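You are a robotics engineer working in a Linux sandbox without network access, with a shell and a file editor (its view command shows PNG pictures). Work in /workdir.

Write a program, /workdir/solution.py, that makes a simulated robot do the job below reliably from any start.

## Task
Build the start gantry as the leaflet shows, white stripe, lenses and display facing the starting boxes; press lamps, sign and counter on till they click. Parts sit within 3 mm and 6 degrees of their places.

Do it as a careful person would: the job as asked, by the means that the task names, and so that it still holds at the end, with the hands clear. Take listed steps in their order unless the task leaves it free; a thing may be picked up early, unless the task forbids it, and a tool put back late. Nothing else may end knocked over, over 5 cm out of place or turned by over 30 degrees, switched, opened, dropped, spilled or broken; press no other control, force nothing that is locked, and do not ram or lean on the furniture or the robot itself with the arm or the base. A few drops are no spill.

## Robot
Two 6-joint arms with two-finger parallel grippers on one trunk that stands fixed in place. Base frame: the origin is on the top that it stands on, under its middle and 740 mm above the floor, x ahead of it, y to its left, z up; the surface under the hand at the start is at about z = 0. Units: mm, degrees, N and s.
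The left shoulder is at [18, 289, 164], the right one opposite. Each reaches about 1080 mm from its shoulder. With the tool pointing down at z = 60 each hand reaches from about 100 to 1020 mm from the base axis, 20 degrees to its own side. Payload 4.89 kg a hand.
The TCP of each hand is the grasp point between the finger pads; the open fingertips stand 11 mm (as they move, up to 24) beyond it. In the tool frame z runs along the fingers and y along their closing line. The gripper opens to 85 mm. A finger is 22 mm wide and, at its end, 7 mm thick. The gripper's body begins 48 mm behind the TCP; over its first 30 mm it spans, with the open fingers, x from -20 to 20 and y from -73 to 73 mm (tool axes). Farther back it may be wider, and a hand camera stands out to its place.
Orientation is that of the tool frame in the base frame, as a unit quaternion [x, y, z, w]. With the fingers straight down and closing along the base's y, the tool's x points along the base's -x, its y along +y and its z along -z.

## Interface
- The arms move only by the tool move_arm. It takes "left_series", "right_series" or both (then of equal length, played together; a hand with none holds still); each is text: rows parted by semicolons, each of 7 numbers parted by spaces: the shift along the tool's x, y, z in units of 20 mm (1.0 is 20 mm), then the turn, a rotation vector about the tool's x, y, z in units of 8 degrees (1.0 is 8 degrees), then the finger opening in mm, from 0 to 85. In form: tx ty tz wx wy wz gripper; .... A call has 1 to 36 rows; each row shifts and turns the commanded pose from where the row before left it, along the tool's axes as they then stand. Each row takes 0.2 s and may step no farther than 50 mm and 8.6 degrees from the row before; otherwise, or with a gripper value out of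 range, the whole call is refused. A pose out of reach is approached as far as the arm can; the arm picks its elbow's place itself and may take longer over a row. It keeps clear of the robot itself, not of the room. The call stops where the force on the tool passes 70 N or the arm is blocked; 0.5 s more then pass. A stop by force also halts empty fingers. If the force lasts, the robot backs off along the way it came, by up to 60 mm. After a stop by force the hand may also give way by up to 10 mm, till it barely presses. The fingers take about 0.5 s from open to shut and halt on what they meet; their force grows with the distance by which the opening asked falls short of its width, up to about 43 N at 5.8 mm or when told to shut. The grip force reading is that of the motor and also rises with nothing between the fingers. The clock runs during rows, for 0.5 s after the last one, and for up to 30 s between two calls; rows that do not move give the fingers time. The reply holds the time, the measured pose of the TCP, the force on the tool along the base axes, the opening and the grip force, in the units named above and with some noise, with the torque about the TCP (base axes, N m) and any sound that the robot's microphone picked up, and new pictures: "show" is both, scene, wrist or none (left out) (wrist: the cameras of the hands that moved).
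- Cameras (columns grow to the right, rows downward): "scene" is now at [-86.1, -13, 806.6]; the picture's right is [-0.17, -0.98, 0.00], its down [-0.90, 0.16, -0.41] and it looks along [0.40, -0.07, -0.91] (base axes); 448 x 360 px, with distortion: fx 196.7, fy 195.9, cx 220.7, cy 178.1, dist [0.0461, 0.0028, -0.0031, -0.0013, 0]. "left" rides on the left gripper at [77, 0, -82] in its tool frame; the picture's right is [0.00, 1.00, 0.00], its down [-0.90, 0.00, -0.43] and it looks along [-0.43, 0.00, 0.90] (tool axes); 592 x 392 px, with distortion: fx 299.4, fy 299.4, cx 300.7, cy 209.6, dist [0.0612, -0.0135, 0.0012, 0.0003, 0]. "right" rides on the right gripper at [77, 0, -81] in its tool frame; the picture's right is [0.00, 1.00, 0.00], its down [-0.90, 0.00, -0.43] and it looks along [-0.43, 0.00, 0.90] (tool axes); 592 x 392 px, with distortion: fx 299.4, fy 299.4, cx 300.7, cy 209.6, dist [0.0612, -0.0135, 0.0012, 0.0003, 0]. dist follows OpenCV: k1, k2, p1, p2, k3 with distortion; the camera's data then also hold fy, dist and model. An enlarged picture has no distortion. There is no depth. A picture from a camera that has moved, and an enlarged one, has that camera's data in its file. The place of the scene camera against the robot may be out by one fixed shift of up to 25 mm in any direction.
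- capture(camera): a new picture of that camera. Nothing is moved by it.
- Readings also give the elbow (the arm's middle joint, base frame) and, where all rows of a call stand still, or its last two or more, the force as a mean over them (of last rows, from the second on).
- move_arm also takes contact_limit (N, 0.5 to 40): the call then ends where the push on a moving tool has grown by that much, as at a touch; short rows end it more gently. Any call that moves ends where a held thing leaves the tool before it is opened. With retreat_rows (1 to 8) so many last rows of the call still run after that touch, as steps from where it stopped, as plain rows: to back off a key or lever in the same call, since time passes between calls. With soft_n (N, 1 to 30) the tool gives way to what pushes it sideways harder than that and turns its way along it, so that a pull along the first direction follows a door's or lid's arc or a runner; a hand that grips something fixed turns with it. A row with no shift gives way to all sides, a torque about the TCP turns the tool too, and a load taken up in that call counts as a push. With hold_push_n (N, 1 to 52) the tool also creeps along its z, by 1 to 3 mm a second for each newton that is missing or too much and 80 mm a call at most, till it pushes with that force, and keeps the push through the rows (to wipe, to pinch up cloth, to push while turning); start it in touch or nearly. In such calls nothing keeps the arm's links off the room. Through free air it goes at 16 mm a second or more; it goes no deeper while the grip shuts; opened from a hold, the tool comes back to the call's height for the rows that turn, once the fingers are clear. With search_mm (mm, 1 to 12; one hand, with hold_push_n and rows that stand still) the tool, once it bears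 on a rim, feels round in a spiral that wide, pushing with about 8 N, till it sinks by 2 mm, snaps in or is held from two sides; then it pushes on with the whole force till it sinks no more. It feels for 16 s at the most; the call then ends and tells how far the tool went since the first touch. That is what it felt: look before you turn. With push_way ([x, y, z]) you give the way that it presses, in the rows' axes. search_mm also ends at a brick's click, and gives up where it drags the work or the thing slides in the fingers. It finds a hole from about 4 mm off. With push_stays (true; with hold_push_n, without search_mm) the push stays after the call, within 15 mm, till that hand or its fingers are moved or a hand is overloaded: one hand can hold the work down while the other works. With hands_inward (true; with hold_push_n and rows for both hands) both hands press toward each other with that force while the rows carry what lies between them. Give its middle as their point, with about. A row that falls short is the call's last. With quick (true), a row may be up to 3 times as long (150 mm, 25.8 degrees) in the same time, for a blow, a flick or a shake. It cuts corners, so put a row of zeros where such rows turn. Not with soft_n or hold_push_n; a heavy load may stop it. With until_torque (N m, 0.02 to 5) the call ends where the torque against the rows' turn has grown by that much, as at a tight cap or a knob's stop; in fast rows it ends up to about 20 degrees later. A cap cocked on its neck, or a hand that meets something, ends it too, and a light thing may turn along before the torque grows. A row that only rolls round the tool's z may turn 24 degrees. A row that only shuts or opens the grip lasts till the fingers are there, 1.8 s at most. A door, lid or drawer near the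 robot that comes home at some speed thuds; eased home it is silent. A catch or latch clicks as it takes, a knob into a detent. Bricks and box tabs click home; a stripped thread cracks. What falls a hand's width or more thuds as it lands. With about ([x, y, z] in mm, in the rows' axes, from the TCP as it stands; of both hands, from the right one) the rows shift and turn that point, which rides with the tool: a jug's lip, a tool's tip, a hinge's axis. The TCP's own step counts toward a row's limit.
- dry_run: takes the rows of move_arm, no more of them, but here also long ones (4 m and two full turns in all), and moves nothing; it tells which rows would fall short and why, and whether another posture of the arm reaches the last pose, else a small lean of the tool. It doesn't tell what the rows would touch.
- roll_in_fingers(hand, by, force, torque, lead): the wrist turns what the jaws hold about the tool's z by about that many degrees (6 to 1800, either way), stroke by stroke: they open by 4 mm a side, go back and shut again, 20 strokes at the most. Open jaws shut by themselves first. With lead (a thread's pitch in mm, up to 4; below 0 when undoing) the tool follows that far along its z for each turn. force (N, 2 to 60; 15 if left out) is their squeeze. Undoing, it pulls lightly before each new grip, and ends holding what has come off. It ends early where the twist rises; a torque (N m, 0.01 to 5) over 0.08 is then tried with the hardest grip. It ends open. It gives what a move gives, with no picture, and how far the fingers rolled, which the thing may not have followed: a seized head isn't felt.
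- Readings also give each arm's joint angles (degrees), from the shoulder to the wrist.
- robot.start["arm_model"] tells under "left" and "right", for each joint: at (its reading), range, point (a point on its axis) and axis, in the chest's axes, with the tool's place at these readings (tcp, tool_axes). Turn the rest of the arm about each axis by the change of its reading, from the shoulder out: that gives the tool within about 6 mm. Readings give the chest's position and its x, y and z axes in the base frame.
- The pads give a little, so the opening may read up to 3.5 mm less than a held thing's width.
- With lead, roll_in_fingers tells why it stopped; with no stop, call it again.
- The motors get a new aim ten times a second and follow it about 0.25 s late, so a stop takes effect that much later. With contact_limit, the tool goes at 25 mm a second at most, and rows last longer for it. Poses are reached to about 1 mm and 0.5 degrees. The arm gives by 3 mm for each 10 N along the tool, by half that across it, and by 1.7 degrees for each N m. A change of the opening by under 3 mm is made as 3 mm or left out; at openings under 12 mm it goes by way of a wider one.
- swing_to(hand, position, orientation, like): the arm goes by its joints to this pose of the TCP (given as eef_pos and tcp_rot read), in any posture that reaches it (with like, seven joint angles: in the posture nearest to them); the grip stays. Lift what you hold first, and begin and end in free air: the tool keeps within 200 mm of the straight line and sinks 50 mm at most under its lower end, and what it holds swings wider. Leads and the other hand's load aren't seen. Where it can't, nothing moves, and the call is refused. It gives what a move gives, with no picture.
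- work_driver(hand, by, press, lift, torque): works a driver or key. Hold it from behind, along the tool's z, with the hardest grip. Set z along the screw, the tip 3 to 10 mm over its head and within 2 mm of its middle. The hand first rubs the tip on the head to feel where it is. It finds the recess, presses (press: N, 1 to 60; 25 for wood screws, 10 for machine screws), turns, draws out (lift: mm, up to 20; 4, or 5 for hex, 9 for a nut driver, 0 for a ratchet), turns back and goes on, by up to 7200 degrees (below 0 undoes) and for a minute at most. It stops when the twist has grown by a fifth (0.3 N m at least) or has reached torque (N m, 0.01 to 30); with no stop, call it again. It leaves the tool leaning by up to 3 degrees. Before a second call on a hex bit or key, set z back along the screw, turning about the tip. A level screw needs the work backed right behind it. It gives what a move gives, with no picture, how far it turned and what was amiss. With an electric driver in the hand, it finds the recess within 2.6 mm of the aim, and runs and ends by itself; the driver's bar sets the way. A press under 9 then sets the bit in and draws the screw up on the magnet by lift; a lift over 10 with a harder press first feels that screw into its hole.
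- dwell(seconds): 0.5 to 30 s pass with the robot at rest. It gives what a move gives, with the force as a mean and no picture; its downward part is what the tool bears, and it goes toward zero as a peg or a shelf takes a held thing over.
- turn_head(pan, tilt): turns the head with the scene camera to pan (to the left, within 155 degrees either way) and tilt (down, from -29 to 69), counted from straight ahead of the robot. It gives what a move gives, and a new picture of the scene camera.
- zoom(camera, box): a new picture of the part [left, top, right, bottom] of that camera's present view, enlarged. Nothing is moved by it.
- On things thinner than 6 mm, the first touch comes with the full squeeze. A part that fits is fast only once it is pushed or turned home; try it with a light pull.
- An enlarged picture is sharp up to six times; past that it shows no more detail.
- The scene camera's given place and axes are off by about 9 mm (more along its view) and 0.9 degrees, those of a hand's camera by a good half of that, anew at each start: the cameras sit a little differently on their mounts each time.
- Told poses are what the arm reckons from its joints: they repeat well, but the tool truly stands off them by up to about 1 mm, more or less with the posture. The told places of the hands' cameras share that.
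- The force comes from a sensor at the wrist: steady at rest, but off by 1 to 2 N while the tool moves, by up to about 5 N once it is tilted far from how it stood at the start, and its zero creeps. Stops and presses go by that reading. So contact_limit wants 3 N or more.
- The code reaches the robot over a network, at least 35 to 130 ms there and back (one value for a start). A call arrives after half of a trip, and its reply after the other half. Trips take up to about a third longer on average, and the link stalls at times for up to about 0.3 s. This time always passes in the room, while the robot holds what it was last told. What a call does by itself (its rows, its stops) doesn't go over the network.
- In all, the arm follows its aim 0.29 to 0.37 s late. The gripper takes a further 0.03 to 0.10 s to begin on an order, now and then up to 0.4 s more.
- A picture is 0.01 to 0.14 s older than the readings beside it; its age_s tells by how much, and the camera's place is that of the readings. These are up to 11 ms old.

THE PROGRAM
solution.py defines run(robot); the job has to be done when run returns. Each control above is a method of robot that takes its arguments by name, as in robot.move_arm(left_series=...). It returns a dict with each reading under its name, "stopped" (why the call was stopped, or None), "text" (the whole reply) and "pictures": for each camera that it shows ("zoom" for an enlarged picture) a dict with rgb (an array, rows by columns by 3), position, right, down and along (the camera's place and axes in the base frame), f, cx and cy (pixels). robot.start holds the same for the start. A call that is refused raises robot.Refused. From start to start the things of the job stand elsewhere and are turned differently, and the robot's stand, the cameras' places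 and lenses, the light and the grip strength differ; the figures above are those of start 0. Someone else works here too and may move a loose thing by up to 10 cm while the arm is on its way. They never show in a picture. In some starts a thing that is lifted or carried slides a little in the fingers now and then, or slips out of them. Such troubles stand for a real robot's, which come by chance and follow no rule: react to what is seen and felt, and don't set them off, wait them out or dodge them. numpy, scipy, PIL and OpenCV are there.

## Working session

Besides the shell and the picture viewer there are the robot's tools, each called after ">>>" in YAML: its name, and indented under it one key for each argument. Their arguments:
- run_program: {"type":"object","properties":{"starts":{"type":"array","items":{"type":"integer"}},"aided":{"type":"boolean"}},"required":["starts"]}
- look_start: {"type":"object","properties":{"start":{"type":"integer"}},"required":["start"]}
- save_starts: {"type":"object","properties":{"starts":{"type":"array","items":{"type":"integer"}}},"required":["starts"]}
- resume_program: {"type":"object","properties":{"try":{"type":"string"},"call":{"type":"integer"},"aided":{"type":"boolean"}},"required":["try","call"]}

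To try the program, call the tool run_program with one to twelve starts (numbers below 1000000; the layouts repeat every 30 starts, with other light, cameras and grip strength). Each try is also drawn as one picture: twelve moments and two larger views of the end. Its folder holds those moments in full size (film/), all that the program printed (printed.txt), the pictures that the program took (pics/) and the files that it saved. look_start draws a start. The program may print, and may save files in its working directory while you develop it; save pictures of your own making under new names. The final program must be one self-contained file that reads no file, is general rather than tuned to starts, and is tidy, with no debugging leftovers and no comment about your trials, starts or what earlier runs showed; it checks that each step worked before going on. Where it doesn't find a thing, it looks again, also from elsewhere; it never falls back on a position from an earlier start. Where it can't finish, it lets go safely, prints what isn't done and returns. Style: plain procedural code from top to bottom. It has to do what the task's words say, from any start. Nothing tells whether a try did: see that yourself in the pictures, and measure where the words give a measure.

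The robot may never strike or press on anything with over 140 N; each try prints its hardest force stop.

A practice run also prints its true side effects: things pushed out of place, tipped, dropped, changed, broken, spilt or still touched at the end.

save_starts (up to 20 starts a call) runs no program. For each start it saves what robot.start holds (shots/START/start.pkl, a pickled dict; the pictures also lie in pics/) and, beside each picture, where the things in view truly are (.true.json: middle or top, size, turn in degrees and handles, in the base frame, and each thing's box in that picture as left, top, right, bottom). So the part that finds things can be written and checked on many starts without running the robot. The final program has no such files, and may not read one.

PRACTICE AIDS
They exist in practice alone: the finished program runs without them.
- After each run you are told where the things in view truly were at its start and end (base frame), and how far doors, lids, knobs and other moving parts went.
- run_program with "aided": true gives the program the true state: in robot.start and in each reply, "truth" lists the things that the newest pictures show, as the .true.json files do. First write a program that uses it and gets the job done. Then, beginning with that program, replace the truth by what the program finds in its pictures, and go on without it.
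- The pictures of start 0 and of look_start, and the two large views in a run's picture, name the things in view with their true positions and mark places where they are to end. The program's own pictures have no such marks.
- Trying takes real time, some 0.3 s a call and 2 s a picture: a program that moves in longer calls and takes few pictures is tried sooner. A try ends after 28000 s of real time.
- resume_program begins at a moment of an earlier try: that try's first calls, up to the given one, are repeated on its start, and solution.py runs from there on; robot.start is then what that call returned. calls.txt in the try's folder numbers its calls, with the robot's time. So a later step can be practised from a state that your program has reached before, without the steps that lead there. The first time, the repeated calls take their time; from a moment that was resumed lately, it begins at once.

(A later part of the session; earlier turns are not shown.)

>>> run_program:
  starts: [15,16,17,18,19,66,42,44]
  aided: true

```text
start 15: the program ran to its end; ended at 776 s after 484 calls; force stops 0; side effects: none; picture: runs/022_start15/film.png
truly, at the start (base frame, mm): striped barrier middle [332.0, 105.0, 17.0], turned 36.0 degrees; tyre stack middle [518.0, 194.0, 15.0], turned -120.0 degrees; lattice tower middle [409.0, 122.0, 70.0], turned -110.0 degrees; striped barrier middle [293.0, -416.0, 17.0], turned 72.0 degrees; tyre stack middle [552.0, -415.0, 15.0], turned -49.0 degrees; lattice tower middle [338.0, -357.0, 70.0], turned -87.0 degrees; blue gantry beam middle [410.0, -58.0, 16.0], turned -89.0 degrees; red start lamp middle [142.0, -9.0, 13.0], turned -167.0 degrees; yellow start lamp middle [229.0, 80.0, 13.0], turned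 -6.0 degrees; green start lamp middle [472.0, 129.0, 13.0], turned 76.0 degrees; chequered sign middle [468.0, -308.0, 8.0], turned -28.0 degrees; purple lap counter middle [251.0, -352.0, 11.0], turned 22.0 degrees; gantry leaflet middle [614.0, -125.0, 133.0], turned -90.0 degrees; start plate middle [315.0, -125.0, 19.0], turned -90.0 degrees
truly, at the end (base frame, mm): striped barrier middle [315.0, -27.0, 29.0], turned 91.0 degrees; tyre stack middle [279.0, 3.0, 29.0], turned -73.0 degrees; lattice tower middle [343.0, 3.0, 82.0], turned -90.0 degrees; striped barrier middle [315.0, -223.0, 29.0], turned 90.0 degrees; tyre stack middle [279.0, -253.0, 29.0], turned -113.0 degrees; lattice tower middle [343.0, -253.0, 82.0], turned -90.0 degrees; blue gantry beam middle [344.0, -125.0, 148.0], turned -90.0 degrees; red start lamp middle [341.0, -91.0, 168.0], turned -89.0 degrees; yellow start lamp middle [342.0, -125.0, 168.0], turned -90.0 degrees; green start lamp middle [342.0, -159.0, 168.0], turned -90.0 degrees; chequered sign middle [343.0, -40.0, 177.0], turned -90.0 degrees; purple lap counter middle [344.0, -210.0, 170.0], turned -89.0 degrees
The start gantry is built.

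start 16: the program ran to its end; ended at 729 s after 448 calls; force stops 0; side effects: none; picture: runs/022_start16/film.png
truly, at the start (base frame, mm): striped barrier middle [489.0, -414.0, 17.0], turned -96.0 degrees; tyre stack middle [304.0, -108.0, 17.0], turned 91.0 degrees; lattice tower middle [422.0, -121.0, 70.0], turned -75.0 degrees; striped barrier middle [245.0, -667.0, 17.0], turned 107.0 degrees; tyre stack middle [517.0, -537.0, 17.0], turned 120.0 degrees; lattice tower middle [337.0, -585.0, 70.0], turned -90.0 degrees; blue gantry beam middle [259.0, -367.0, 16.0], turned -92.0 degrees; red start lamp middle [492.0, -279.0, 13.0], turned -58.0 degrees; green start lamp middle [200.0, -141.0, 13.0], turned -66.0 degrees; chequered sign middle [475.0, -703.0, 8.0], turned -10.0 degrees; teal body shell middle [359.0, 90.0, 24.0], turned -93.0 degrees; red top deck middle [445.0, 200.0, 14.0], turned -90.0 degrees; gold thumb nut middle [375.0, 172.0, 8.0], turned -90.0 degrees; deck rest middle [445.0, 200.0, 8.0], turned -90.0 degrees; gold thumb nut middle [375.0, 220.0, 8.0], turned -90.0 degrees; white-spoked kit wheel middle [313.0, 200.0, 19.0], turned 180.0 degrees
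truly, at the end (base frame, mm): striped barrier middle [365.0, -277.0, 29.0], turned -90.0 degrees; tyre stack middle [329.0, -247.0, 29.0], turned 152.0 degrees; lattice tower middle [393.0, -247.0, 82.0], turned -90.0 degrees; striped barrier middle [365.0, -473.0, 29.0], turned 90.0 degrees; lattice tower middle [394.0, -503.0, 82.0], turned -90.0 degrees; blue gantry beam middle [393.0, -375.0, 148.0], turned -90.0 degrees; red start lamp middle [391.0, -341.0, 168.0], turned -90.0 degrees; yellow start lamp middle [391.0, -375.0, 168.0], turned -90.0 degrees; green start lamp middle [391.0, -409.0, 168.0], turned -90.0 degrees; chequered sign middle [394.0, -290.0, 177.0], turned -90.0 degrees; purple lap counter middle [393.0, -460.0, 170.0], turned -90.0 degrees; kit chassis middle [355.0, 325.0, 70.0], turned -90.0 degrees
The start gantry is built.

start 17: the program ran to its end; ended at 855 s after 525 calls; force stops 0; side effects: none; picture: runs/022_start17/film.png
truly, at the start (base frame, mm): striped barrier middle [379.0, 143.0, 17.0], turned 122.0 degrees; tyre stack middle [602.0, 80.0, 15.0], turned 107.0 degrees; lattice tower middle [394.0, 17.0, 70.0], turned -115.0 degrees; striped barrier middle [384.0, -408.0, 17.0], turned -106.0 degrees; lattice tower middle [451.0, -481.0, 70.0], turned -89.0 degrees; blue gantry beam middle [190.0, -94.0, 16.0], turned -55.0 degrees; red start lamp middle [324.0, 22.0, 13.0], turned 59.0 degrees; yellow start lamp middle [460.0, -94.0, 13.0], turned 57.0 degrees; green start lamp middle [261.0, 120.0, 13.0], turned -118.0 degrees; chequered sign middle [371.0, -479.0, 8.0], turned -23.0 degrees; purple lap counter middle [571.0, -458.0, 10.0], turned 147.0 degrees; gantry leaflet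 middle [664.0, -192.0, 133.0], turned -90.0 degrees; teal body shell middle [359.0, 290.0, 24.0], turned -93.0 degrees; red top deck middle [445.0, 400.0, 14.0], turned -90.0 degrees; deck rest middle [445.0, 400.0, 8.0], turned -90.0 degrees; start plate middle [365.0, -175.0, 19.0], turned -90.0 degrees
truly, at the end (base frame, mm): striped barrier middle [365.0, -77.0, 29.0], turned 90.0 degrees; tyre stack middle [329.0, -303.0, 29.0], turned 127.0 degrees; lattice tower middle [393.0, -47.0, 82.0], turned -90.0 degrees; striped barrier middle [365.0, -273.0, 29.0], turned -90.0 degrees; tyre stack middle [329.0, -47.0, 29.0], turned -8.0 degrees; lattice tower middle [393.0, -303.0, 82.0], turned -90.0 degrees; blue gantry beam middle [394.0, -175.0, 148.0], turned -90.0 degrees; red start lamp middle [392.0, -141.0, 168.0], turned -90.0 degrees; yellow start lamp middle [392.0, -175.0, 168.0], turned -90.0 degrees; green start lamp middle [392.0, -209.0, 168.0], turned -90.0 degrees; chequered sign middle [394.0, -90.0, 177.0], turned 90.0 degrees; purple lap counter middle [394.0, -260.0, 170.0], turned -90.0 degrees
The start gantry is built.

start 18: the program ran to its end; ended at 938 s after 534 calls; force stops 0; side effects: none; picture: runs/022_start18/film.png
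truly, at the start (base frame, mm): striped barrier middle [258.0, 141.0, 17.0], turned -103.0 degrees; tyre stack middle [277.0, 87.0, 17.0], turned 72.0 degrees; lattice tower middle [342.0, 85.0, 70.0], turned -94.0 degrees; striped barrier middle [434.0, -319.0, 17.0], turned 85.0 degrees; tyre stack middle [469.0, -129.0, 17.0], turned -26.0 degrees; lattice tower middle [425.0, -383.0, 70.0], turned -109.0 degrees; blue gantry beam middle [207.0, -173.0, 16.0], turned 87.0 degrees; red start lamp middle [520.0, 161.0, 11.0], turned -164.0 degrees; yellow start lamp middle [128.0, -12.0, 11.0], turned 118.0 degrees; green start lamp middle [384.0, 183.0, 13.0], turned -71.0 degrees; chequered sign middle [440.0, -19.0, 8.0], turned 104.0 degrees; gantry leaflet middle [614.0, -125.0, 133.0], turned -90.0 degrees; teal body shell middle [309.0, 340.0, 24.0], turned -93.0 degrees
truly, at the end (base frame, mm): striped barrier middle [315.0, -27.0, 29.0], turned -90.0 degrees; tyre stack middle [279.0, 3.0, 29.0], turned 125.0 degrees; lattice tower middle [343.0, 3.0, 82.0], turned -90.0 degrees; striped barrier middle [315.0, -223.0, 29.0], turned 90.0 degrees; tyre stack middle [279.0, -253.0, 29.0], turned 19.0 degrees; lattice tower middle [343.0, -253.0, 82.0], turned -90.0 degrees; blue gantry beam middle [344.0, -125.0, 148.0], turned -90.0 degrees; red start lamp middle [342.0, -91.0, 168.0], turned -90.0 degrees; yellow start lamp middle [342.0, -125.0, 168.0], turned -89.0 degrees; green start lamp middle [342.0, -159.0, 168.0], turned -90.0 degrees; chequered sign middle [343.0, -40.0, 177.0], turned -90.0 degrees; purple lap counter middle [344.0, -210.0, 170.0], turned -90.0 degrees
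The start gantry is built.

start 19: the program ran to its end; ended at 737 s after 484 calls; force stops 0; side effects: none; picture: runs/022_start19/film.png
truly, at the start (base frame, mm): striped barrier middle [413.0, 79.0, 17.0], turned -149.0 degrees; tyre stack middle [491.0, -54.0, 17.0], turned 134.0 degrees; lattice tower middle [498.0, 59.0, 70.0], turned -83.0 degrees; striped barrier middle [553.0, -469.0, 17.0], turned -128.0 degrees; tyre stack middle [365.0, -371.0, 17.0], turned 150.0 degrees; lattice tower middle [426.0, -443.0, 70.0], turned -63.0 degrees; blue gantry beam middle [266.0, -72.0, 16.0], turned -89.0 degrees; red start lamp middle [502.0, 11.0, 13.0], turned 137.0 degrees; green start lamp middle [490.0, -143.0, 13.0], turned 99.0 degrees; chequered sign middle [455.0, -330.0, 8.0], turned -100.0 degrees; gantry leaflet middle [664.0, -192.0, 133.0], turned -90.0 degrees; start plate middle [365.0, -175.0, 19.0], turned -90.0 degrees; teal body shell middle [359.0, 290.0, 24.0], turned -93.0 degrees
truly, at the end (base frame, mm): striped barrier middle [365.0, -77.0, 29.0], turned 90.0 degrees; tyre stack middle [329.0, -47.0, 29.0], turned -168.0 degrees; lattice tower middle [393.0, -47.0, 82.0], turned -90.0 degrees; striped barrier middle [365.0, -273.0, 29.0], turned -90.0 degrees; tyre stack middle [329.0, -303.0, 29.0], turned 67.0 degrees; lattice tower middle [393.0, -303.0, 82.0], turned 0.0 degrees; blue gantry beam middle [393.0, -175.0, 148.0], turned -90.0 degrees; red start lamp middle [391.0, -141.0, 168.0], turned -90.0 degrees; yellow start lamp middle [391.0, -175.0, 168.0], turned -90.0 degrees; green start lamp middle [391.0, -209.0, 168.0], turned -90.0 degrees; chequered sign middle [393.0, -90.0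, 177.0], turned -90.0 degrees; purple lap counter middle [393.0, -260.0, 170.0], turned -90.0 degrees
The start gantry is built.

start 66: the program ran to its end; ended at 807 s after 498 calls; force stops 0; side effects: none; picture: runs/022_start66/film.png
truly, at the start (base frame, mm): striped barrier middle [370.0, -82.0, 17.0], turned -166.0 degrees; tyre stack middle [243.0, -19.0, 17.0], turned -6.0 degrees; lattice tower middle [319.0, 80.0, 70.0], turned -82.0 degrees; striped barrier middle [367.0, -331.0, 17.0], turned 4.0 degrees; tyre stack middle [238.0, -429.0, 17.0], turned -168.0 degrees; lattice tower middle [366.0, -449.0, 70.0], turned -115.0 degrees; blue gantry beam middle [157.0, -276.0, 16.0], turned 98.0 degrees; red start lamp middle [421.0, -217.0, 13.0], turned 159.0 degrees; yellow start lamp middle [405.0, 79.0, 13.0], turned 28.0 degrees; green start lamp middle [318.0, 7.0, 13.0], turned 87.0 degrees; chequered sign middle [455.0, -482.0, 7.0], turned 109.0 degrees; purple lap counter middle [57.0, -150.0, 9.0], turned 157.0 degrees; gantry leaflet middle [564.0, -225.0, 133.0], turned -90.0 degrees; start plate middle [265.0, -225.0, 19.0], turned -90.0 degrees
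truly, at the end (base frame, mm): striped barrier middle [265.0, -127.0, 29.0], turned 90.0 degrees; tyre stack middle [229.0, -97.0, 29.0], turned 26.0 degrees; lattice tower middle [293.0, -97.0, 82.0], turned -90.0 degrees; striped barrier middle [265.0, -323.0, 29.0], turned 90.0 degrees; tyre stack middle [230.0, -353.0, 29.0], turned -48.0 degrees; lattice tower middle [293.0, -353.0, 82.0], turned -90.0 degrees; blue gantry beam middle [294.0, -224.0, 148.0], turned -90.0 degrees; red start lamp middle [292.0, -190.0, 168.0], turned -90.0 degrees; yellow start lamp middle [292.0, -224.0, 168.0], turned -90.0 degrees; green start lamp middle [292.0, -258.0, 168.0], turned -90.0 degrees; chequered sign middle [294.0, -139.0, 177.0], turned 91.0 degrees; purple lap counter middle [294.0, -309.0, 170.0], turned -89.0 degrees
The start gantry is built.

start 42: the program ran to its end; ended at 759 s after 491 calls; force stops 0; side effects: none; picture: runs/022_start42/film.png
truly, at the start (base frame, mm): striped barrier middle [162.0, -143.0, 16.0], turned 47.0 degrees; tyre stack middle [43.0, -93.0, 15.0], turned 32.0 degrees; lattice tower middle [358.0, 28.0, 70.0], turned -84.0 degrees; striped barrier middle [485.0, -319.0, 17.0], turned 159.0 degrees; tyre stack middle [490.0, -441.0, 17.0], turned 128.0 degrees; lattice tower middle [372.0, -468.0, 70.0], turned -81.0 degrees; blue gantry beam middle [245.0, -270.0, 16.0], turned -91.0 degrees; red start lamp middle [111.0, -32.0, 11.0], turned -31.0 degrees; yellow start lamp middle [306.0, 100.0, 13.0], turned -87.0 degrees; chequered sign middle [398.0, -391.0, 8.0], turned -172.0 degrees; purple lap counter middle [97.0, -232.0, 9.0], turned -4.0 degrees; gantry leaflet middle [656.0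, -150.0, 133.0], turned -91.0 degrees; start plate middle [365.0, -175.0, 19.0], turned -90.0 degrees
truly, at the end (base frame, mm): striped barrier middle [365.0, -77.0, 29.0], turned -90.0 degrees; tyre stack middle [329.0, -47.0, 29.0], turned 54.0 degrees; lattice tower middle [393.0, -47.0, 82.0], turned -90.0 degrees; striped barrier middle [365.0, -273.0, 29.0], turned 90.0 degrees; tyre stack middle [329.0, -303.0, 29.0], turned 53.0 degrees; lattice tower middle [393.0, -303.0, 82.0], turned -90.0 degrees; blue gantry beam middle [393.0, -175.0, 148.0], turned -90.0 degrees; red start lamp middle [391.0, -141.0, 168.0], turned -90.0 degrees; yellow start lamp middle [391.0, -175.0, 168.0], turned -90.0 degrees; green start lamp middle [391.0, -209.0, 168.0], turned -89.0 degrees; chequered sign middle [393.0, -90.0, 177.0], turned 90.0 degrees; purple lap counter middle [393.0, -260.0, 170.0], turned -90.0 degrees
The start gantry is built.

start 44: the program ran to its end; ended at 2193 s after 2254 calls; force stops 0; side effects: none; picture: runs/022_start44/film.png
truly, at the start (base frame, mm): striped barrier middle [92.0, 71.0, 15.0], turned -7.0 degrees; tyre stack middle [420.0, 15.0, 17.0], turned 112.0 degrees; lattice tower middle [363.0, 152.0, 70.0], turned -78.0 degrees; striped barrier middle [454.0, -168.0, 17.0], turned 116.0 degrees; tyre stack middle [118.0, -249.0, 15.0], turned 0.0 degrees; lattice tower middle [425.0, -377.0, 70.0], turned -78.0 degrees; blue gantry beam middle [195.0, -200.0, 16.0], turned -94.0 degrees; red start lamp middle [453.0, -65.0, 13.0], turned 18.0 degrees; yellow start lamp middle [198.0, -13.0, 13.0], turned 157.0 degrees; green start lamp middle [594.0, 168.0, 11.0], turned -136.0 degrees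; chequered sign middle [347.0, -331.0, 8.0], turned 83.0 degrees; purple lap counter middle [413.0, -434.0, 11.0], turned 27.0 degrees; gantry leaflet middle [614.0, -125.0, 133.0], turned -90.0 degrees; teal body shell middle [309.0, 340.0, 24.0], turned -93.0 degrees; start plate middle [315.0, -125.0, 19.0], turned -90.0 degrees
truly, at the end (base frame, mm): striped barrier middle [92.0, 71.0, 15.0], turned -7.0 degrees; tyre stack middle [420.0, 15.0, 17.0], turned 112.0 degrees; lattice tower middle [363.0, 152.0, 70.0], turned -78.0 degrees; striped barrier middle [454.0, -168.0, 17.0], turned 116.0 degrees; lattice tower middle [425.0, -377.0, 70.0], turned -78.0 degrees; blue gantry beam middle [195.0, -200.0, 16.0], turned -94.0 degrees; red start lamp middle [453.0, -65.0, 13.0], turned 18.0 degrees; yellow start lamp middle [198.0, -13.0, 13.0], turned 157.0 degrees; green start lamp middle [594.0, 168.0, 11.0], turned -136.0 degrees; chequered sign middle [347.0, -331.0, 8.0], turned 83.0 degrees; purple lap counter middle [413.0, -434.0, 11.0], turned 27.0 degrees; teal body shell middle [309.0, 340.0, 24.0], turned -93.0 degrees
Trouble: a barrier could not be put in its place
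Trouble: a barrier could not be put in its place
Trouble: a barrier could not be put in its place
Not in place: barrier, barrier, tyre stack, tyre stack, tower, tower, beam, red lamp, yellow lamp, green lamp, sign, lap counter
```

```bash
cd /workdir; ls; ls src dev; wc -l src/*; ls runs | tail -20; wc -l runs/022_start44/log.txt; head -c 5000 runs/022_start44/log.txt
```

```text
__pycache__
dev
pics
runs
shots
solution.py
src
start0
dev:
build.sh
cal0.py
drop_tail.py
ed.py
f1.py
f10.py
f11.py
f2.py
f3.py
f4.py
f5.py
f6.py
f7.py
f8.py
f9.py
feas.py
flipset.py
hand_set.py
lib.py
meas.py
mkdrop.sh
mont.py
odd.sh
plan_test.py
show.py
t_all.py
t_front.py
t_meas.py
t_probe.py
t_room.py
t_survey.py
x0.py

src:
10_geom.py
11_dbg.py
20_kit.py
30_edges.py
40_arm.py
50_move.py
60_see.py
65_find.py
70_plan.py
80_work.py
  139 src/10_geom.py
    9 src/11_dbg.py
  113 src/20_kit.py
  108 src/30_edges.py
   95 src/40_arm.py
  223 src/50_move.py
  188 src/60_see.py
  432 src/65_find.py
  231 src/70_plan.py
  447 src/80_work.py
 1985 total
019_start0
019_start1
019_start3
019_start5
020_start10
020_start6
020_start7
020_start8
021_start11
021_start12
021_start13
021_start36
022_start15
022_start16
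022_start17
022_start18
022_start19
022_start42
022_start44
022_start66
2261 runs/022_start44/log.txt
spot beam [ 195. -203.   16.] 0.68 [(380, 0.9), (264, 0.77)]
spot barrier [93. 70. 17.] 0.82 [(500, 0.93)]
spot red lamp [444. -61.  16.] 0.57 [(113, 0.84), (73, 0.83), (58, 0.78)]
spot yellow lamp [197. -12.  16.] 0.87 [(175, 0.99), (34, 0.63), (33, 0.82)]
spot barrier [ 456. -168.   17.] 0.72 [(383, 0.92)]
spot green lamp [591. 166.  16.] 0.89 [(175, 0.96), (45, 0.83), (8, 0.53)]
spot tower [363. 153.  70.] 0.71 [(193, 0.78)]
spot lap counter [ 416. -434.   18.] 0.68 [(207, 0.74), (-34, 0.6), (-45, 0.4)]
spot tyre stack [ 119. -249.   17.] 0.74 [(198, 0.82)]
spot tower [ 426. -379.   70.] 0.49 [(140, 0.68)]
BACK OFF right [303. 206. 233.]
BACK OFF right [300. 214. 276.]
BACK OFF right [297. 222. 319.]
BACK OFF right [294. 230. 362.]
BACK OFF right [292. 233. 386.]
BACK OFF right [292. 232. 388.]
BACK OFF right [292. 232. 390.]
BACK OFF right [291. 231. 392.]
BACK OFF right [290. 231. 394.]
BACK OFF right [290. 230. 396.]
BACK OFF right [289. 230. 398.]
BACK OFF right [289. 230. 399.]
BACK OFF right [289. 229. 401.]
BACK OFF right [289. 229. 404.]
BACK OFF right [288. 228. 406.]
BACK OFF right [288. 228. 408.]
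BACK OFF right [288. 227. 409.]
BACK OFF right [286. 227. 411.]
BACK OFF right [286. 226. 413.]
BACK OFF right [286. 225. 415.]
BACK OFF right [285. 225. 418.]
BACK OFF right [285. 224. 419.]
BACK OFF right [285. 224. 421.]
BACK OFF right [284. 224. 423.]
BACK OFF right [284. 223. 425.]
BACK OFF right [284. 223. 425.]
BACK OFF right [284. 223. 425.]
BACK OFF right [284. 223. 425.]
BACK OFF right [284. 223. 425.]
BACK OFF right [284. 223. 425.]
BACK OFF right [284. 223. 425.]
BACK OFF right [284. 223. 425.]
BACK OFF right [284. 223. 425.]
BACK OFF right [284. 223. 425.]
BACK OFF right [284. 223. 425.]
BACK OFF right [284. 223. 425.]
BACK OFF right [284. 223. 425.]
BACK OFF right [284. 223. 425.]
BACK OFF right [284. 223. 425.]
BACK OFF right [284. 223. 425.]
BACK OFF right [284. 223. 425.]
BACK OFF right [284. 223. 425.]
BACK OFF right [284. 223. 425.]
BACK OFF right [284. 223. 425.]
BACK OFF right [284. 223. 425.]
BACK OFF right [284. 223. 425.]
BACK OFF right [284. 223. 425.]
BACK OFF right [284. 223. 425.]
BACK OFF right [284. 223. 425.]
BACK OFF right [284. 223. 425.]
BACK OFF right [284. 223. 425.]
BACK OFF right [284. 223. 425.]
BACK OFF right [284. 223. 425.]
BACK OFF right [284. 223. 425.]
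BACK OFF right [284. 223. 425.]
BACK OFF right [284. 223. 425.]
BACK OFF right [284. 223. 425.]
BACK OFF right [284. 223. 425.]
BACK OFF right [284. 223. 425.]
BACK OFF right [284. 223. 425.]
BACK OFF right [284. 223. 425.]
BACK OFF right [284. 223. 425.]
BACK OFF right [284. 223. 425.]
BACK OFF right [284. 223. 425.]
BACK OFF right [284. 223. 425.]
BACK OFF right [284. 223. 425.]
BACK OFF right [284. 223. 425.]
BACK OFF right [284. 223. 425.]
BACK OFF right [284. 223. 425.]
BACK OFF right [284. 223. 425.]
BACK OFF right [284. 223. 425.]
BACK OFF right [284. 223. 425.]
BACK OFF right [284. 223. 425.]
BACK OFF right [284. 223. 425.]
BACK OFF right [284. 223. 425.]
BACK OFF right [284. 223. 425.]
BACK OFF right [284. 223. 425.]
BACK OFF right [284. 223. 425.]
BACK OFF right [284. 223. 425.]
BACK OFF right [284. 223. 425.]
BACK OFF right [284. 223. 425.]
BACK OFF right [284. 223. 425.]
BACK OFF right [284. 223. 425.]
BACK OFF right [284. 223. 425.]
BACK OFF right [284. 223. 425.]
BACK OFF right [284. 223. 425.]
BACK OFF right [284. 223. 425.]
BACK OFF right [284. 223. 425.]
BACK OFF right [284. 223. 425.]
BACK OFF right [284. 223. 425.]
BACK OFF right [284. 223. 425.]
BACK OFF right [284. 223. 425.]
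BACK OFF right [284. 223. 425.]
BACK OFF right [284. 223. 425.]
BACK OFF right [284. 223. 425.]
BACK OFF right [284. 223. 425.]
BACK OFF right [284. 223. 425.]
BACK OFF right [284. 223. 425.]
BACK OFF right [284. 223. 425.]
BACK OFF right [284. 223. 425.]
BACK OFF right [284. 223. 425.]
BACK OFF right [284. 223. 425.]
BACK OFF right [284. 223. 425.]
BACK OFF right [284. 223. 425.]
BACK OFF right [284. 223. 425.]
BACK OFF right [284. 223. 425.]
BACK OFF right [284. 223. 425.]
BACK OFF right [284. 223. 425.]
BACK OFF right [284. 223. 425.]
BACK OFF right [284. 223. 425.]
BACK OFF right [284. 223. 425.]
BACK OFF right [284. 223. 425.]
BACK OFF right [284. 223. 425.]
BACK OFF right [284. 223. 425.]
BACK OFF right [284. 223. 425.]
BACK OFF right [284. 223. 425.]
BACK OFF right [284. 223. 425.]
BACK OFF right [284. 223. 425.]
BACK OFF right [284. 223. 425.]
BACK OFF right [284. 223. 425.]
BACK OFF right [284. 223. 425.]
BACK OFF right [284. 223. 425.]
BACK OFF right [284. 223. 425.]
BACK OFF right [284. 223. 425.]
BACK OFF right [284. 223. 425.]
BACK OFF right [284. 223. 425.]
BACK OFF right [284. 223. 425.]
BACK OFF right [284. 223. 425.]
BACK OFF right [284. 223. 425.]
BACK OFF right [284. 223. 425.]
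BACK OFF right [284. 223. 425.]
BACK OFF right [284. 223. 425.]
BACK OFF right [284. 223. 425.]
BACK OFF right [284. 223. 425.]
BACK OFF right [284. 223. 425.]
BACK OFF right [284. 223. 425.]
BACK OFF right [284. 223. 425.]
```

```bash
cd /workdir; grep -v "^BACK OFF right \[284" runs/022_start44/log.txt | sed -n '11,12p;38,70p' | cut -c1-250; cat src/10_geom.py src/11_dbg.py src/20_kit.py
```

```text
BACK OFF right [303. 206. 233.]
BACK OFF right [300. 214. 276.]
NO WAY to take barrier
NO WAY to take barrier
NO WAY to take barrier
NO WAY to take barrier
NO WAY to take barrier
NO WAY to take barrier
NO WAY to take barrier
NO WAY to take barrier
NO WAY to take barrier
NO WAY to take barrier
FAILED Traceback (most recent call last):
  File "solution.py", line 1977, in work
    build(job)
    ~~~~~^^^^^
  File "solution.py", line 1962, in build
    raise RuntimeError(f"a {kind['name']} could not be put in its place")
RuntimeError: a barrier could not be put in its place

NO WAY to take barrier
NO WAY to take barrier
NO WAY to take barrier
NO WAY to take barrier
NO WAY to take barrier
NO WAY to take barrier
NO WAY to take barrier
NO WAY to take barrier
NO WAY to take barrier
NO WAY to take barrier
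NO WAY to take barrier
NO WAY to take barrier
NO WAY to take barrier
NO WAY to take barrier
FAILED Traceback (most recent call last):
import functools
import itertools

import cv2
import numpy as np
from scipy.optimize import least_squares
from scipy.spatial.transform import Rotation


# ---------------------------------------------------------------- frames

def turn(axis, degrees):
    """Rotation matrix about "x", "y" or "z"."""
    c, s = np.cos(np.radians(degrees)), np.sin(np.radians(degrees))
    return np.array({"x": [[1, 0, 0], [0, c, -s], [0, s, c]], "y": [[c, 0, s], [0, 1, 0], [-s, 0, c]],
                     "z": [[c, -s, 0], [s, c, 0], [0, 0, 1]]}[axis], float)


def frame(place=(0, 0, 0), axes=np.eye(3)):
    T = np.eye(4)
    T[:3, :3], T[:3, 3] = axes, place
    return T


def nudge(six):
    """Frame from a shift (mm) and a rotation vector (degrees)."""
    return frame(six[:3], cv2.Rodrigues(np.radians(np.array(six[3:], float)))[0])


def inverse(T):
    return frame(-T[:3, :3].T @ T[:3, 3], T[:3, :3].T)


def carry(T, points):
    return np.asarray(points, float) @ T[:3, :3].T + T[:3, 3]


def shifted(T, shift):
    return frame(T[:3, 3] + shift, T[:3, :3])


def rotation_vector(R):
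    return np.degrees(Rotation.from_matrix(R).as_rotvec())


def unit(v):
    return v / (np.linalg.norm(v, axis=-1, keepdims=True) + 1e-12)


def wrap(degrees):
    return (degrees + 180) % 360 - 180


# ---------------------------------------------------------------- shapes

def oblong(width, depth, x=0.0, y=0.0):
    return np.array([[-1, -1], [1, -1], [1, 1], [-1, 1]]) * [width / 2, depth / 2] + [x, y]


def disc(width, x=0.0, y=0.0):
    a = np.linspace(0, 2 * np.pi, 20, endpoint=False)
    return np.c_[np.cos(a), np.sin(a)] * width / 2 * 1.006 + [x, y]


def solid(outline, low, high, colour, top=None, rounding=0.0, place=np.eye(4), rims=(True, True)):
    """Convex piece between an outline at height low and the same, or top, at height high.

    An edge lists its ends, the normals of its two faces, its rounding, whether it shows only as an outline,
    and how much it counts in telling one pose from another.
    """
    n = len(outline)
    corners = carry(place, np.vstack([np.c_[outline, np.full(n, low)],
                                      np.c_[outline if top is None else top, np.full(n, high)]]))
    faces = [[i, (i + 1) % n, (i + 1) % n + n, i + n] for i in range(n)]
    faces += [list(range(n - 1, -1, -1)), list(range(n, 2 * n))]
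    normals = unit(np.array([np.cross(corners[f[1]] - corners[f[0]], corners[f[2]] - corners[f[1]]) for f in faces]))
    edges = []
    for i in range(n):
        j = (i + 1) % n
        edges.append([*corners[i], *corners[i + n], *normals[i], *normals[i - 1], rounding, n > 8 or rounding > 1.7, 1])
        if rims[0]:
            edges.append([*corners[i], *corners[j], *normals[i], *normals[n], rounding, False, 1])
        if rims[1]:
            edges.append([*corners[i + n], *corners[j + n], *normals[i], *normals[n + 1], rounding, False, 1])
    offsets = np.array([normal @ corners[f[0]] for normal, f in zip(normals, faces)])
    return {"corners": corners, "faces": faces, "normals": normals, "offsets": offsets, "edges": edges,
            "colour": colour}


def patch(outline, height, colour, place=np.eye(4)):
    """Flat mark on a face: a print, the mouth of a socket, or a line."""
    corners = carry(place, np.c_[outline, np.full(len(outline), height)])
    normal = place[:3, 2]
    pairs = zip(corners, np.roll(corners, -1, 0)) if len(corners) > 2 else [corners]
    edges = [[*a, *b, *normal, *normal, 0, False, 3] for a, b in pairs]
    return {"corners": corners, "normal": normal, "edges": edges, "colour": colour}


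def skin_points(solids, spacing):
    """Points along the edges and over the side faces of solids."""
    points = []
    for s in solids:
        for face in s["faces"]:
            if len(face) == 4:
                a, b, c, d = s["corners"][face]
                u, v = (np.linspace(0, 1, int(np.linalg.norm(e) / spacing) + 2) for e in (b - a, d - a))
                u, v = u[:, None, None], v[None, :, None]
                points.append(((1 - v) * (a + u * (b - a)) + v * (d + u * (c - d))).reshape(-1, 3))
    return np.unique(np.vstack(points).round(2), axis=0)


def shape(solids, patches=()):
    corners = np.vstack([s["corners"] for s in solids])
    return {"solids": solids, "patches": list(patches), "corners": corners,
            "low": corners.min(0), "high": corners.max(0),
            "edges": np.array([e for s in solids + list(patches) for e in s["edges"]], float)}


def peg(outline, low, high, chamfer):
    """Upright peg with a chamfered head."""
    middle = outline.mean(0)
    if len(outline) > 4:
        head = middle + (outline - middle) * (1 - chamfer / np.linalg.norm(outline[0] - middle))
    else:
        head = outline - chamfer * np.sign(outline - middle)
    return [solid(outline, low, high - chamfer, "pale"),
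            solid(outline, high - chamfer, high, "pale", top=head, rims=(False, True))]


TOP = frame()
FRONT = frame(axes=turn("x", 90))
BACK = frame(axes=turn("z", 180) @ turn("x", 90))
UNDER = frame(axes=turn("x", 180))


def seam(width, depth, height):
    """A line over the sides and the back of a box."""
    return [patch(np.array([[1 - span / 2, height], [span / 2 - 1, height]]), out / 2, "any", frame(axes=turn("z", yaw)) @ FRONT)
            for yaw, span, out in ((90, depth, width), (180, width, depth), (270, depth, width))]


def DBG(*a):
    with open("log.txt", "a") as f:
        print(*a, file=f)


def pic(job):
    return f"#{len(job.get('meta', []))}"


# ---------------------------------------------------------------- the kit
# A part's frame: x to the right, z up, origin in the middle of its underside; its front faces -y.

MAT, PLATE_TOP = 2.0, 14.0


def plate_shape():
    solids = [solid(oblong(300, 120), -12, 0, "dark", rounding=2)]
    patches = [patch(oblong(7.16, 7.12, (i - 11.5) * 7.16, 27.8 + (j - 1) * 7.12), 0, "pale")
               for i in range(24) for j in range(3) if (i + j) % 2 == 0]
    for s in (-1, 1):
        solids += peg(oblong(14, 14, s * 128, 28), 0, 22, 2.5) + peg(disc(9, s * 128, -36), 0, 20, 2)
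        solids += peg(disc(6, s * 98, 32), 0, 8, 1.5) + peg(disc(6, s * 98, -32), 0, 8, 1.5)
        patches += [patch(oblong(2, 29, s * x, -20.6), 0, "pale") for x in (17.7, 65.1)]
        patches += [patch(oblong(47.4, 2, s * 41.4, -6), 0, "pale")]
    return shape(solids, patches)


def barrier_shape():
    solids = []
    for k, (a, b) in enumerate(itertools.pairwise([-50, -24, -8, 8, 24, 50])):
        foot, ridge = oblong(20, b - a, 0, (a + b) / 2), oblong(12, b - a, 0, (a + b) / 2)
        colour = "pale" if k % 2 else "red"
        solids += [solid(foot, 0, 9, colour), solid(foot, 9, 14.5, colour, top=ridge, rims=(False, False)),
                   solid(ridge, 14.5, 30, colour, rims=(False, True))]
    return shape(solids)


def tyre_shape():
    solids = [solid(disc(25.6), 0.8, 9.2, "dark", rims=(True, False)), solid(disc(25.6), 10.8, 19.2, "pale"),
              solid(disc(25.6), 20.8, 29.2, "dark"), solid(disc(25.6), 29.2, 30, "dark", top=disc(22), rims=(False, False)),
              solid(disc(22), 0, 0.8, "dark", top=disc(25.6), rims=(False, False))]
    return shape(solids, [patch(disc(9.6), 29, "dark"), patch(disc(9.6), -1, "dark", UNDER)])


def tower_shape():
    solids = [solid(oblong(24, 24), low, high, "lattice", rounding=0.8) for low, high in ((0, 26), (115, 120))]
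    solids += [solid(oblong(23, 23), 26, 115, "lattice", rounding=1.8, rims=(False, False))]
    return shape(solids + peg(oblong(12, 12), 120, 136, 2.5))


def beam_shape():
    solids = [solid(oblong(280, 24), 0, 20, "blue")] + peg(oblong(30, 8, 85), 20, 27, 1.5)
    for x in (-102, -68, -34, 0, 34):
        solids += peg(oblong(8, 8, x), 20, 27, 1.5)
    patches = [patch(oblong(12.5, 12.5, x), h, "any", side) for x in (-128, 128) for h, side in ((20, TOP), (0, UNDER))]
    return shape(solids, patches + [patch(oblong(225, 14, 0, 10), 12, "pale", FRONT)])


def lamp_shape(colour):
    solids = [solid(oblong(24, 18), 0, 27, colour, rounding=1),
              solid(disc(20.3, 0, 15), 9, 13, "any", place=FRONT, rims=(False, True))]
    return shape(solids, [patch(oblong(9, 9), 0, "any", UNDER), patch(disc(18, 0, 15), 13, "any", FRONT), *seam(24, 18, 8)])


def sign_shape():
    solids = [solid(oblong(54, 16), 0, 13, "pale", rounding=1),
              solid(oblong(54, 4), 13, 45, "pale", rounding=0.5, rims=(False, True))]
    patches = [patch(oblong(7.43, 7.24, (i - 3) * 7.43, 29.4 + (j - 1.5) * 7.24), 2, "dark", side)
               for i in range(7) for j in range(4) if (i + j) % 2 == 0 for side in (FRONT, BACK)]
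    return shape(solids, patches + [patch(oblong(9, 9, x), 0, "any", UNDER) for x in (-17, 17)])


def counter_shape():
    patches = [patch(oblong(30.5, 9), 0, "any", UNDER), patch(oblong(48, 22, 0, 18.3), 9, "any", FRONT),
               patch(oblong(44, 17.8, 0, 18.3), 9, "any", FRONT), *seam(54, 18, 8)]
    return shape([solid(oblong(54, 18), 0, 32, "purple", rounding=1)], patches)


def kind(name, model, colours, turns, rests, usual, bulk, grips, last_grips, peg_height):
    """All that is known of a sort of part.

    colours: those that tell it from the table. turns: how often it looks the same in a turn about z.
    rests: the other ways than upright in which it can lie, as (axis, turn, moves that it takes to stand it up);
    counting upright, the first so many are usual. bulk: boxes (width, depth, y, low, high) round it.
    grips: (closing axis, width, middle); the first last_grips of them serve to put it in its place.
    """
    bulk = [solid(oblong(w, d, 0, y), low, high, "any") for w, d, y, low, high in bulk]
    return {**model, "name": name, "colours": colours, "turns": turns, "usual": usual, "peg": peg_height,
            "rests": [np.eye(3)] + [turn(*rest[:2]) for rest in rests], "ranks": [0] + [rest[2] for rest in rests],
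            "bulk": bulk, "skin": skin_points(bulk, 9), "grips": grips, "last_grips": last_grips,
            "middle": (model["low"] + model["high"]) / 2, "radius": np.linalg.norm(model["high"] - model["low"]) / 2}


BOX_RESTS = [("x", 90, 1), ("x", -90, 1), ("y", 90, 1), ("y", -90, 1), ("x", 180, 2)]
PLATE = plate_shape()
PLATE_PRINT = {"solids": PLATE["solids"][1:] + [solid(oblong(172, 22, 0, 27.8), -1, 0, "pale")], "patches": PLATE["patches"]}
BARRIER = kind("barrier", barrier_shape(), ["red"], 2, [("y", 101, 2), ("x", 90, 1), ("x", 180, 2)], 1,
               [(20, 100, 0, 0, 14.5), (12, 100, 0, 14.5, 30)],
               [("x", 12, (0, y, 23.5)) for y in (0, -16, 16, -34, 34)] + [("z", 30, (0, y, 15)) for y in (0, -25, 25)], 5, 8)
TYRE = kind("tyre stack", tyre_shape(), ["dark"], 12, [("y", 90, 1)], 1, [(26, 26, 0, 0, 30)],
            [("y", 26, (0, 0, 19))], 1, 20)
TOWER = kind("tower", tower_shape(), ["lattice"], 4, [("y", 90, 1)], 1, [(24, 24, 0, 0, 120), (12, 12, 0, 120, 136)],
             [("y", 24, (0, 0, z)) for z in (108, 70, 20)], 1, 22)
BEAM = kind("beam", beam_shape(), ["blue"], 1, [("x", 90, 2), ("x", -90, 2), ("x", 180, 2), ("y", 90, 1), ("y", -90, 1)], 1,
            [(280, 24, 0, 0, 20), (210, 8, 0, 20, 27)],
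            [("y", 24, (x, 0, 12)) for x in (0, -20, 20, -45, 45, -75, 75)] + [("z", 20, (x, 0, 10)) for x in (17, -51)], 5, 16)
LAMPS = [kind(colour + " lamp", lamp_shape(colour), [colour], 1, BOX_RESTS, 2, [(24, 22, -2, 0, 27)],
              [("y", 22, (0, -2, 16)), ("x", 24, (0, 0, 13.5)), ("z", 27, (0, 0, 13.5))], 1, 7)
         for colour in ("red", "yellow", "green")]
SIGN = kind("sign", sign_shape(), ["pale", "dark"], 2, [("x", 100.6, 1), ("y", 90, 1)], 2,
            [(54, 16, 0, 0, 13), (54, 4, 0, 13, 45)], [("y", 16, (0, 0, 12)), ("x", 54, (0, 0, 10))], 1, 7)
COUNTER = kind("lap counter", counter_shape(), ["purple"], 1, BOX_RESTS, 2, [(54, 18, 0, 0, 32)],
               [("y", 18, (0, 0, 19)), ("x", 54, (0, 0, 14)), ("z", 32, (0, 0, 16))], 1, 7)

# The leaflet's steps: what goes where in the plate's frame. What goes on the beam is pressed on.
STEPS = [(BARRIER, (-98, 0, 0)), (BARRIER, (98, 0, 0)), (TYRE, (-128, -36, 0)), (TYRE, (128, -36, 0)),
         (TOWER, (-128, 28, 0)), (TOWER, (128, 28, 0)), (BEAM, (0, 28, 120)),
         (LAMPS[0], (-34, 28, 140)), (LAMPS[1], (0, 28, 140)), (LAMPS[2], (34, 28, 140)),
         (SIGN, (-85, 28, 140)), (COUNTER, (85, 28, 140))]
PRESSED = [*LAMPS, SIGN, COUNTER]
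```

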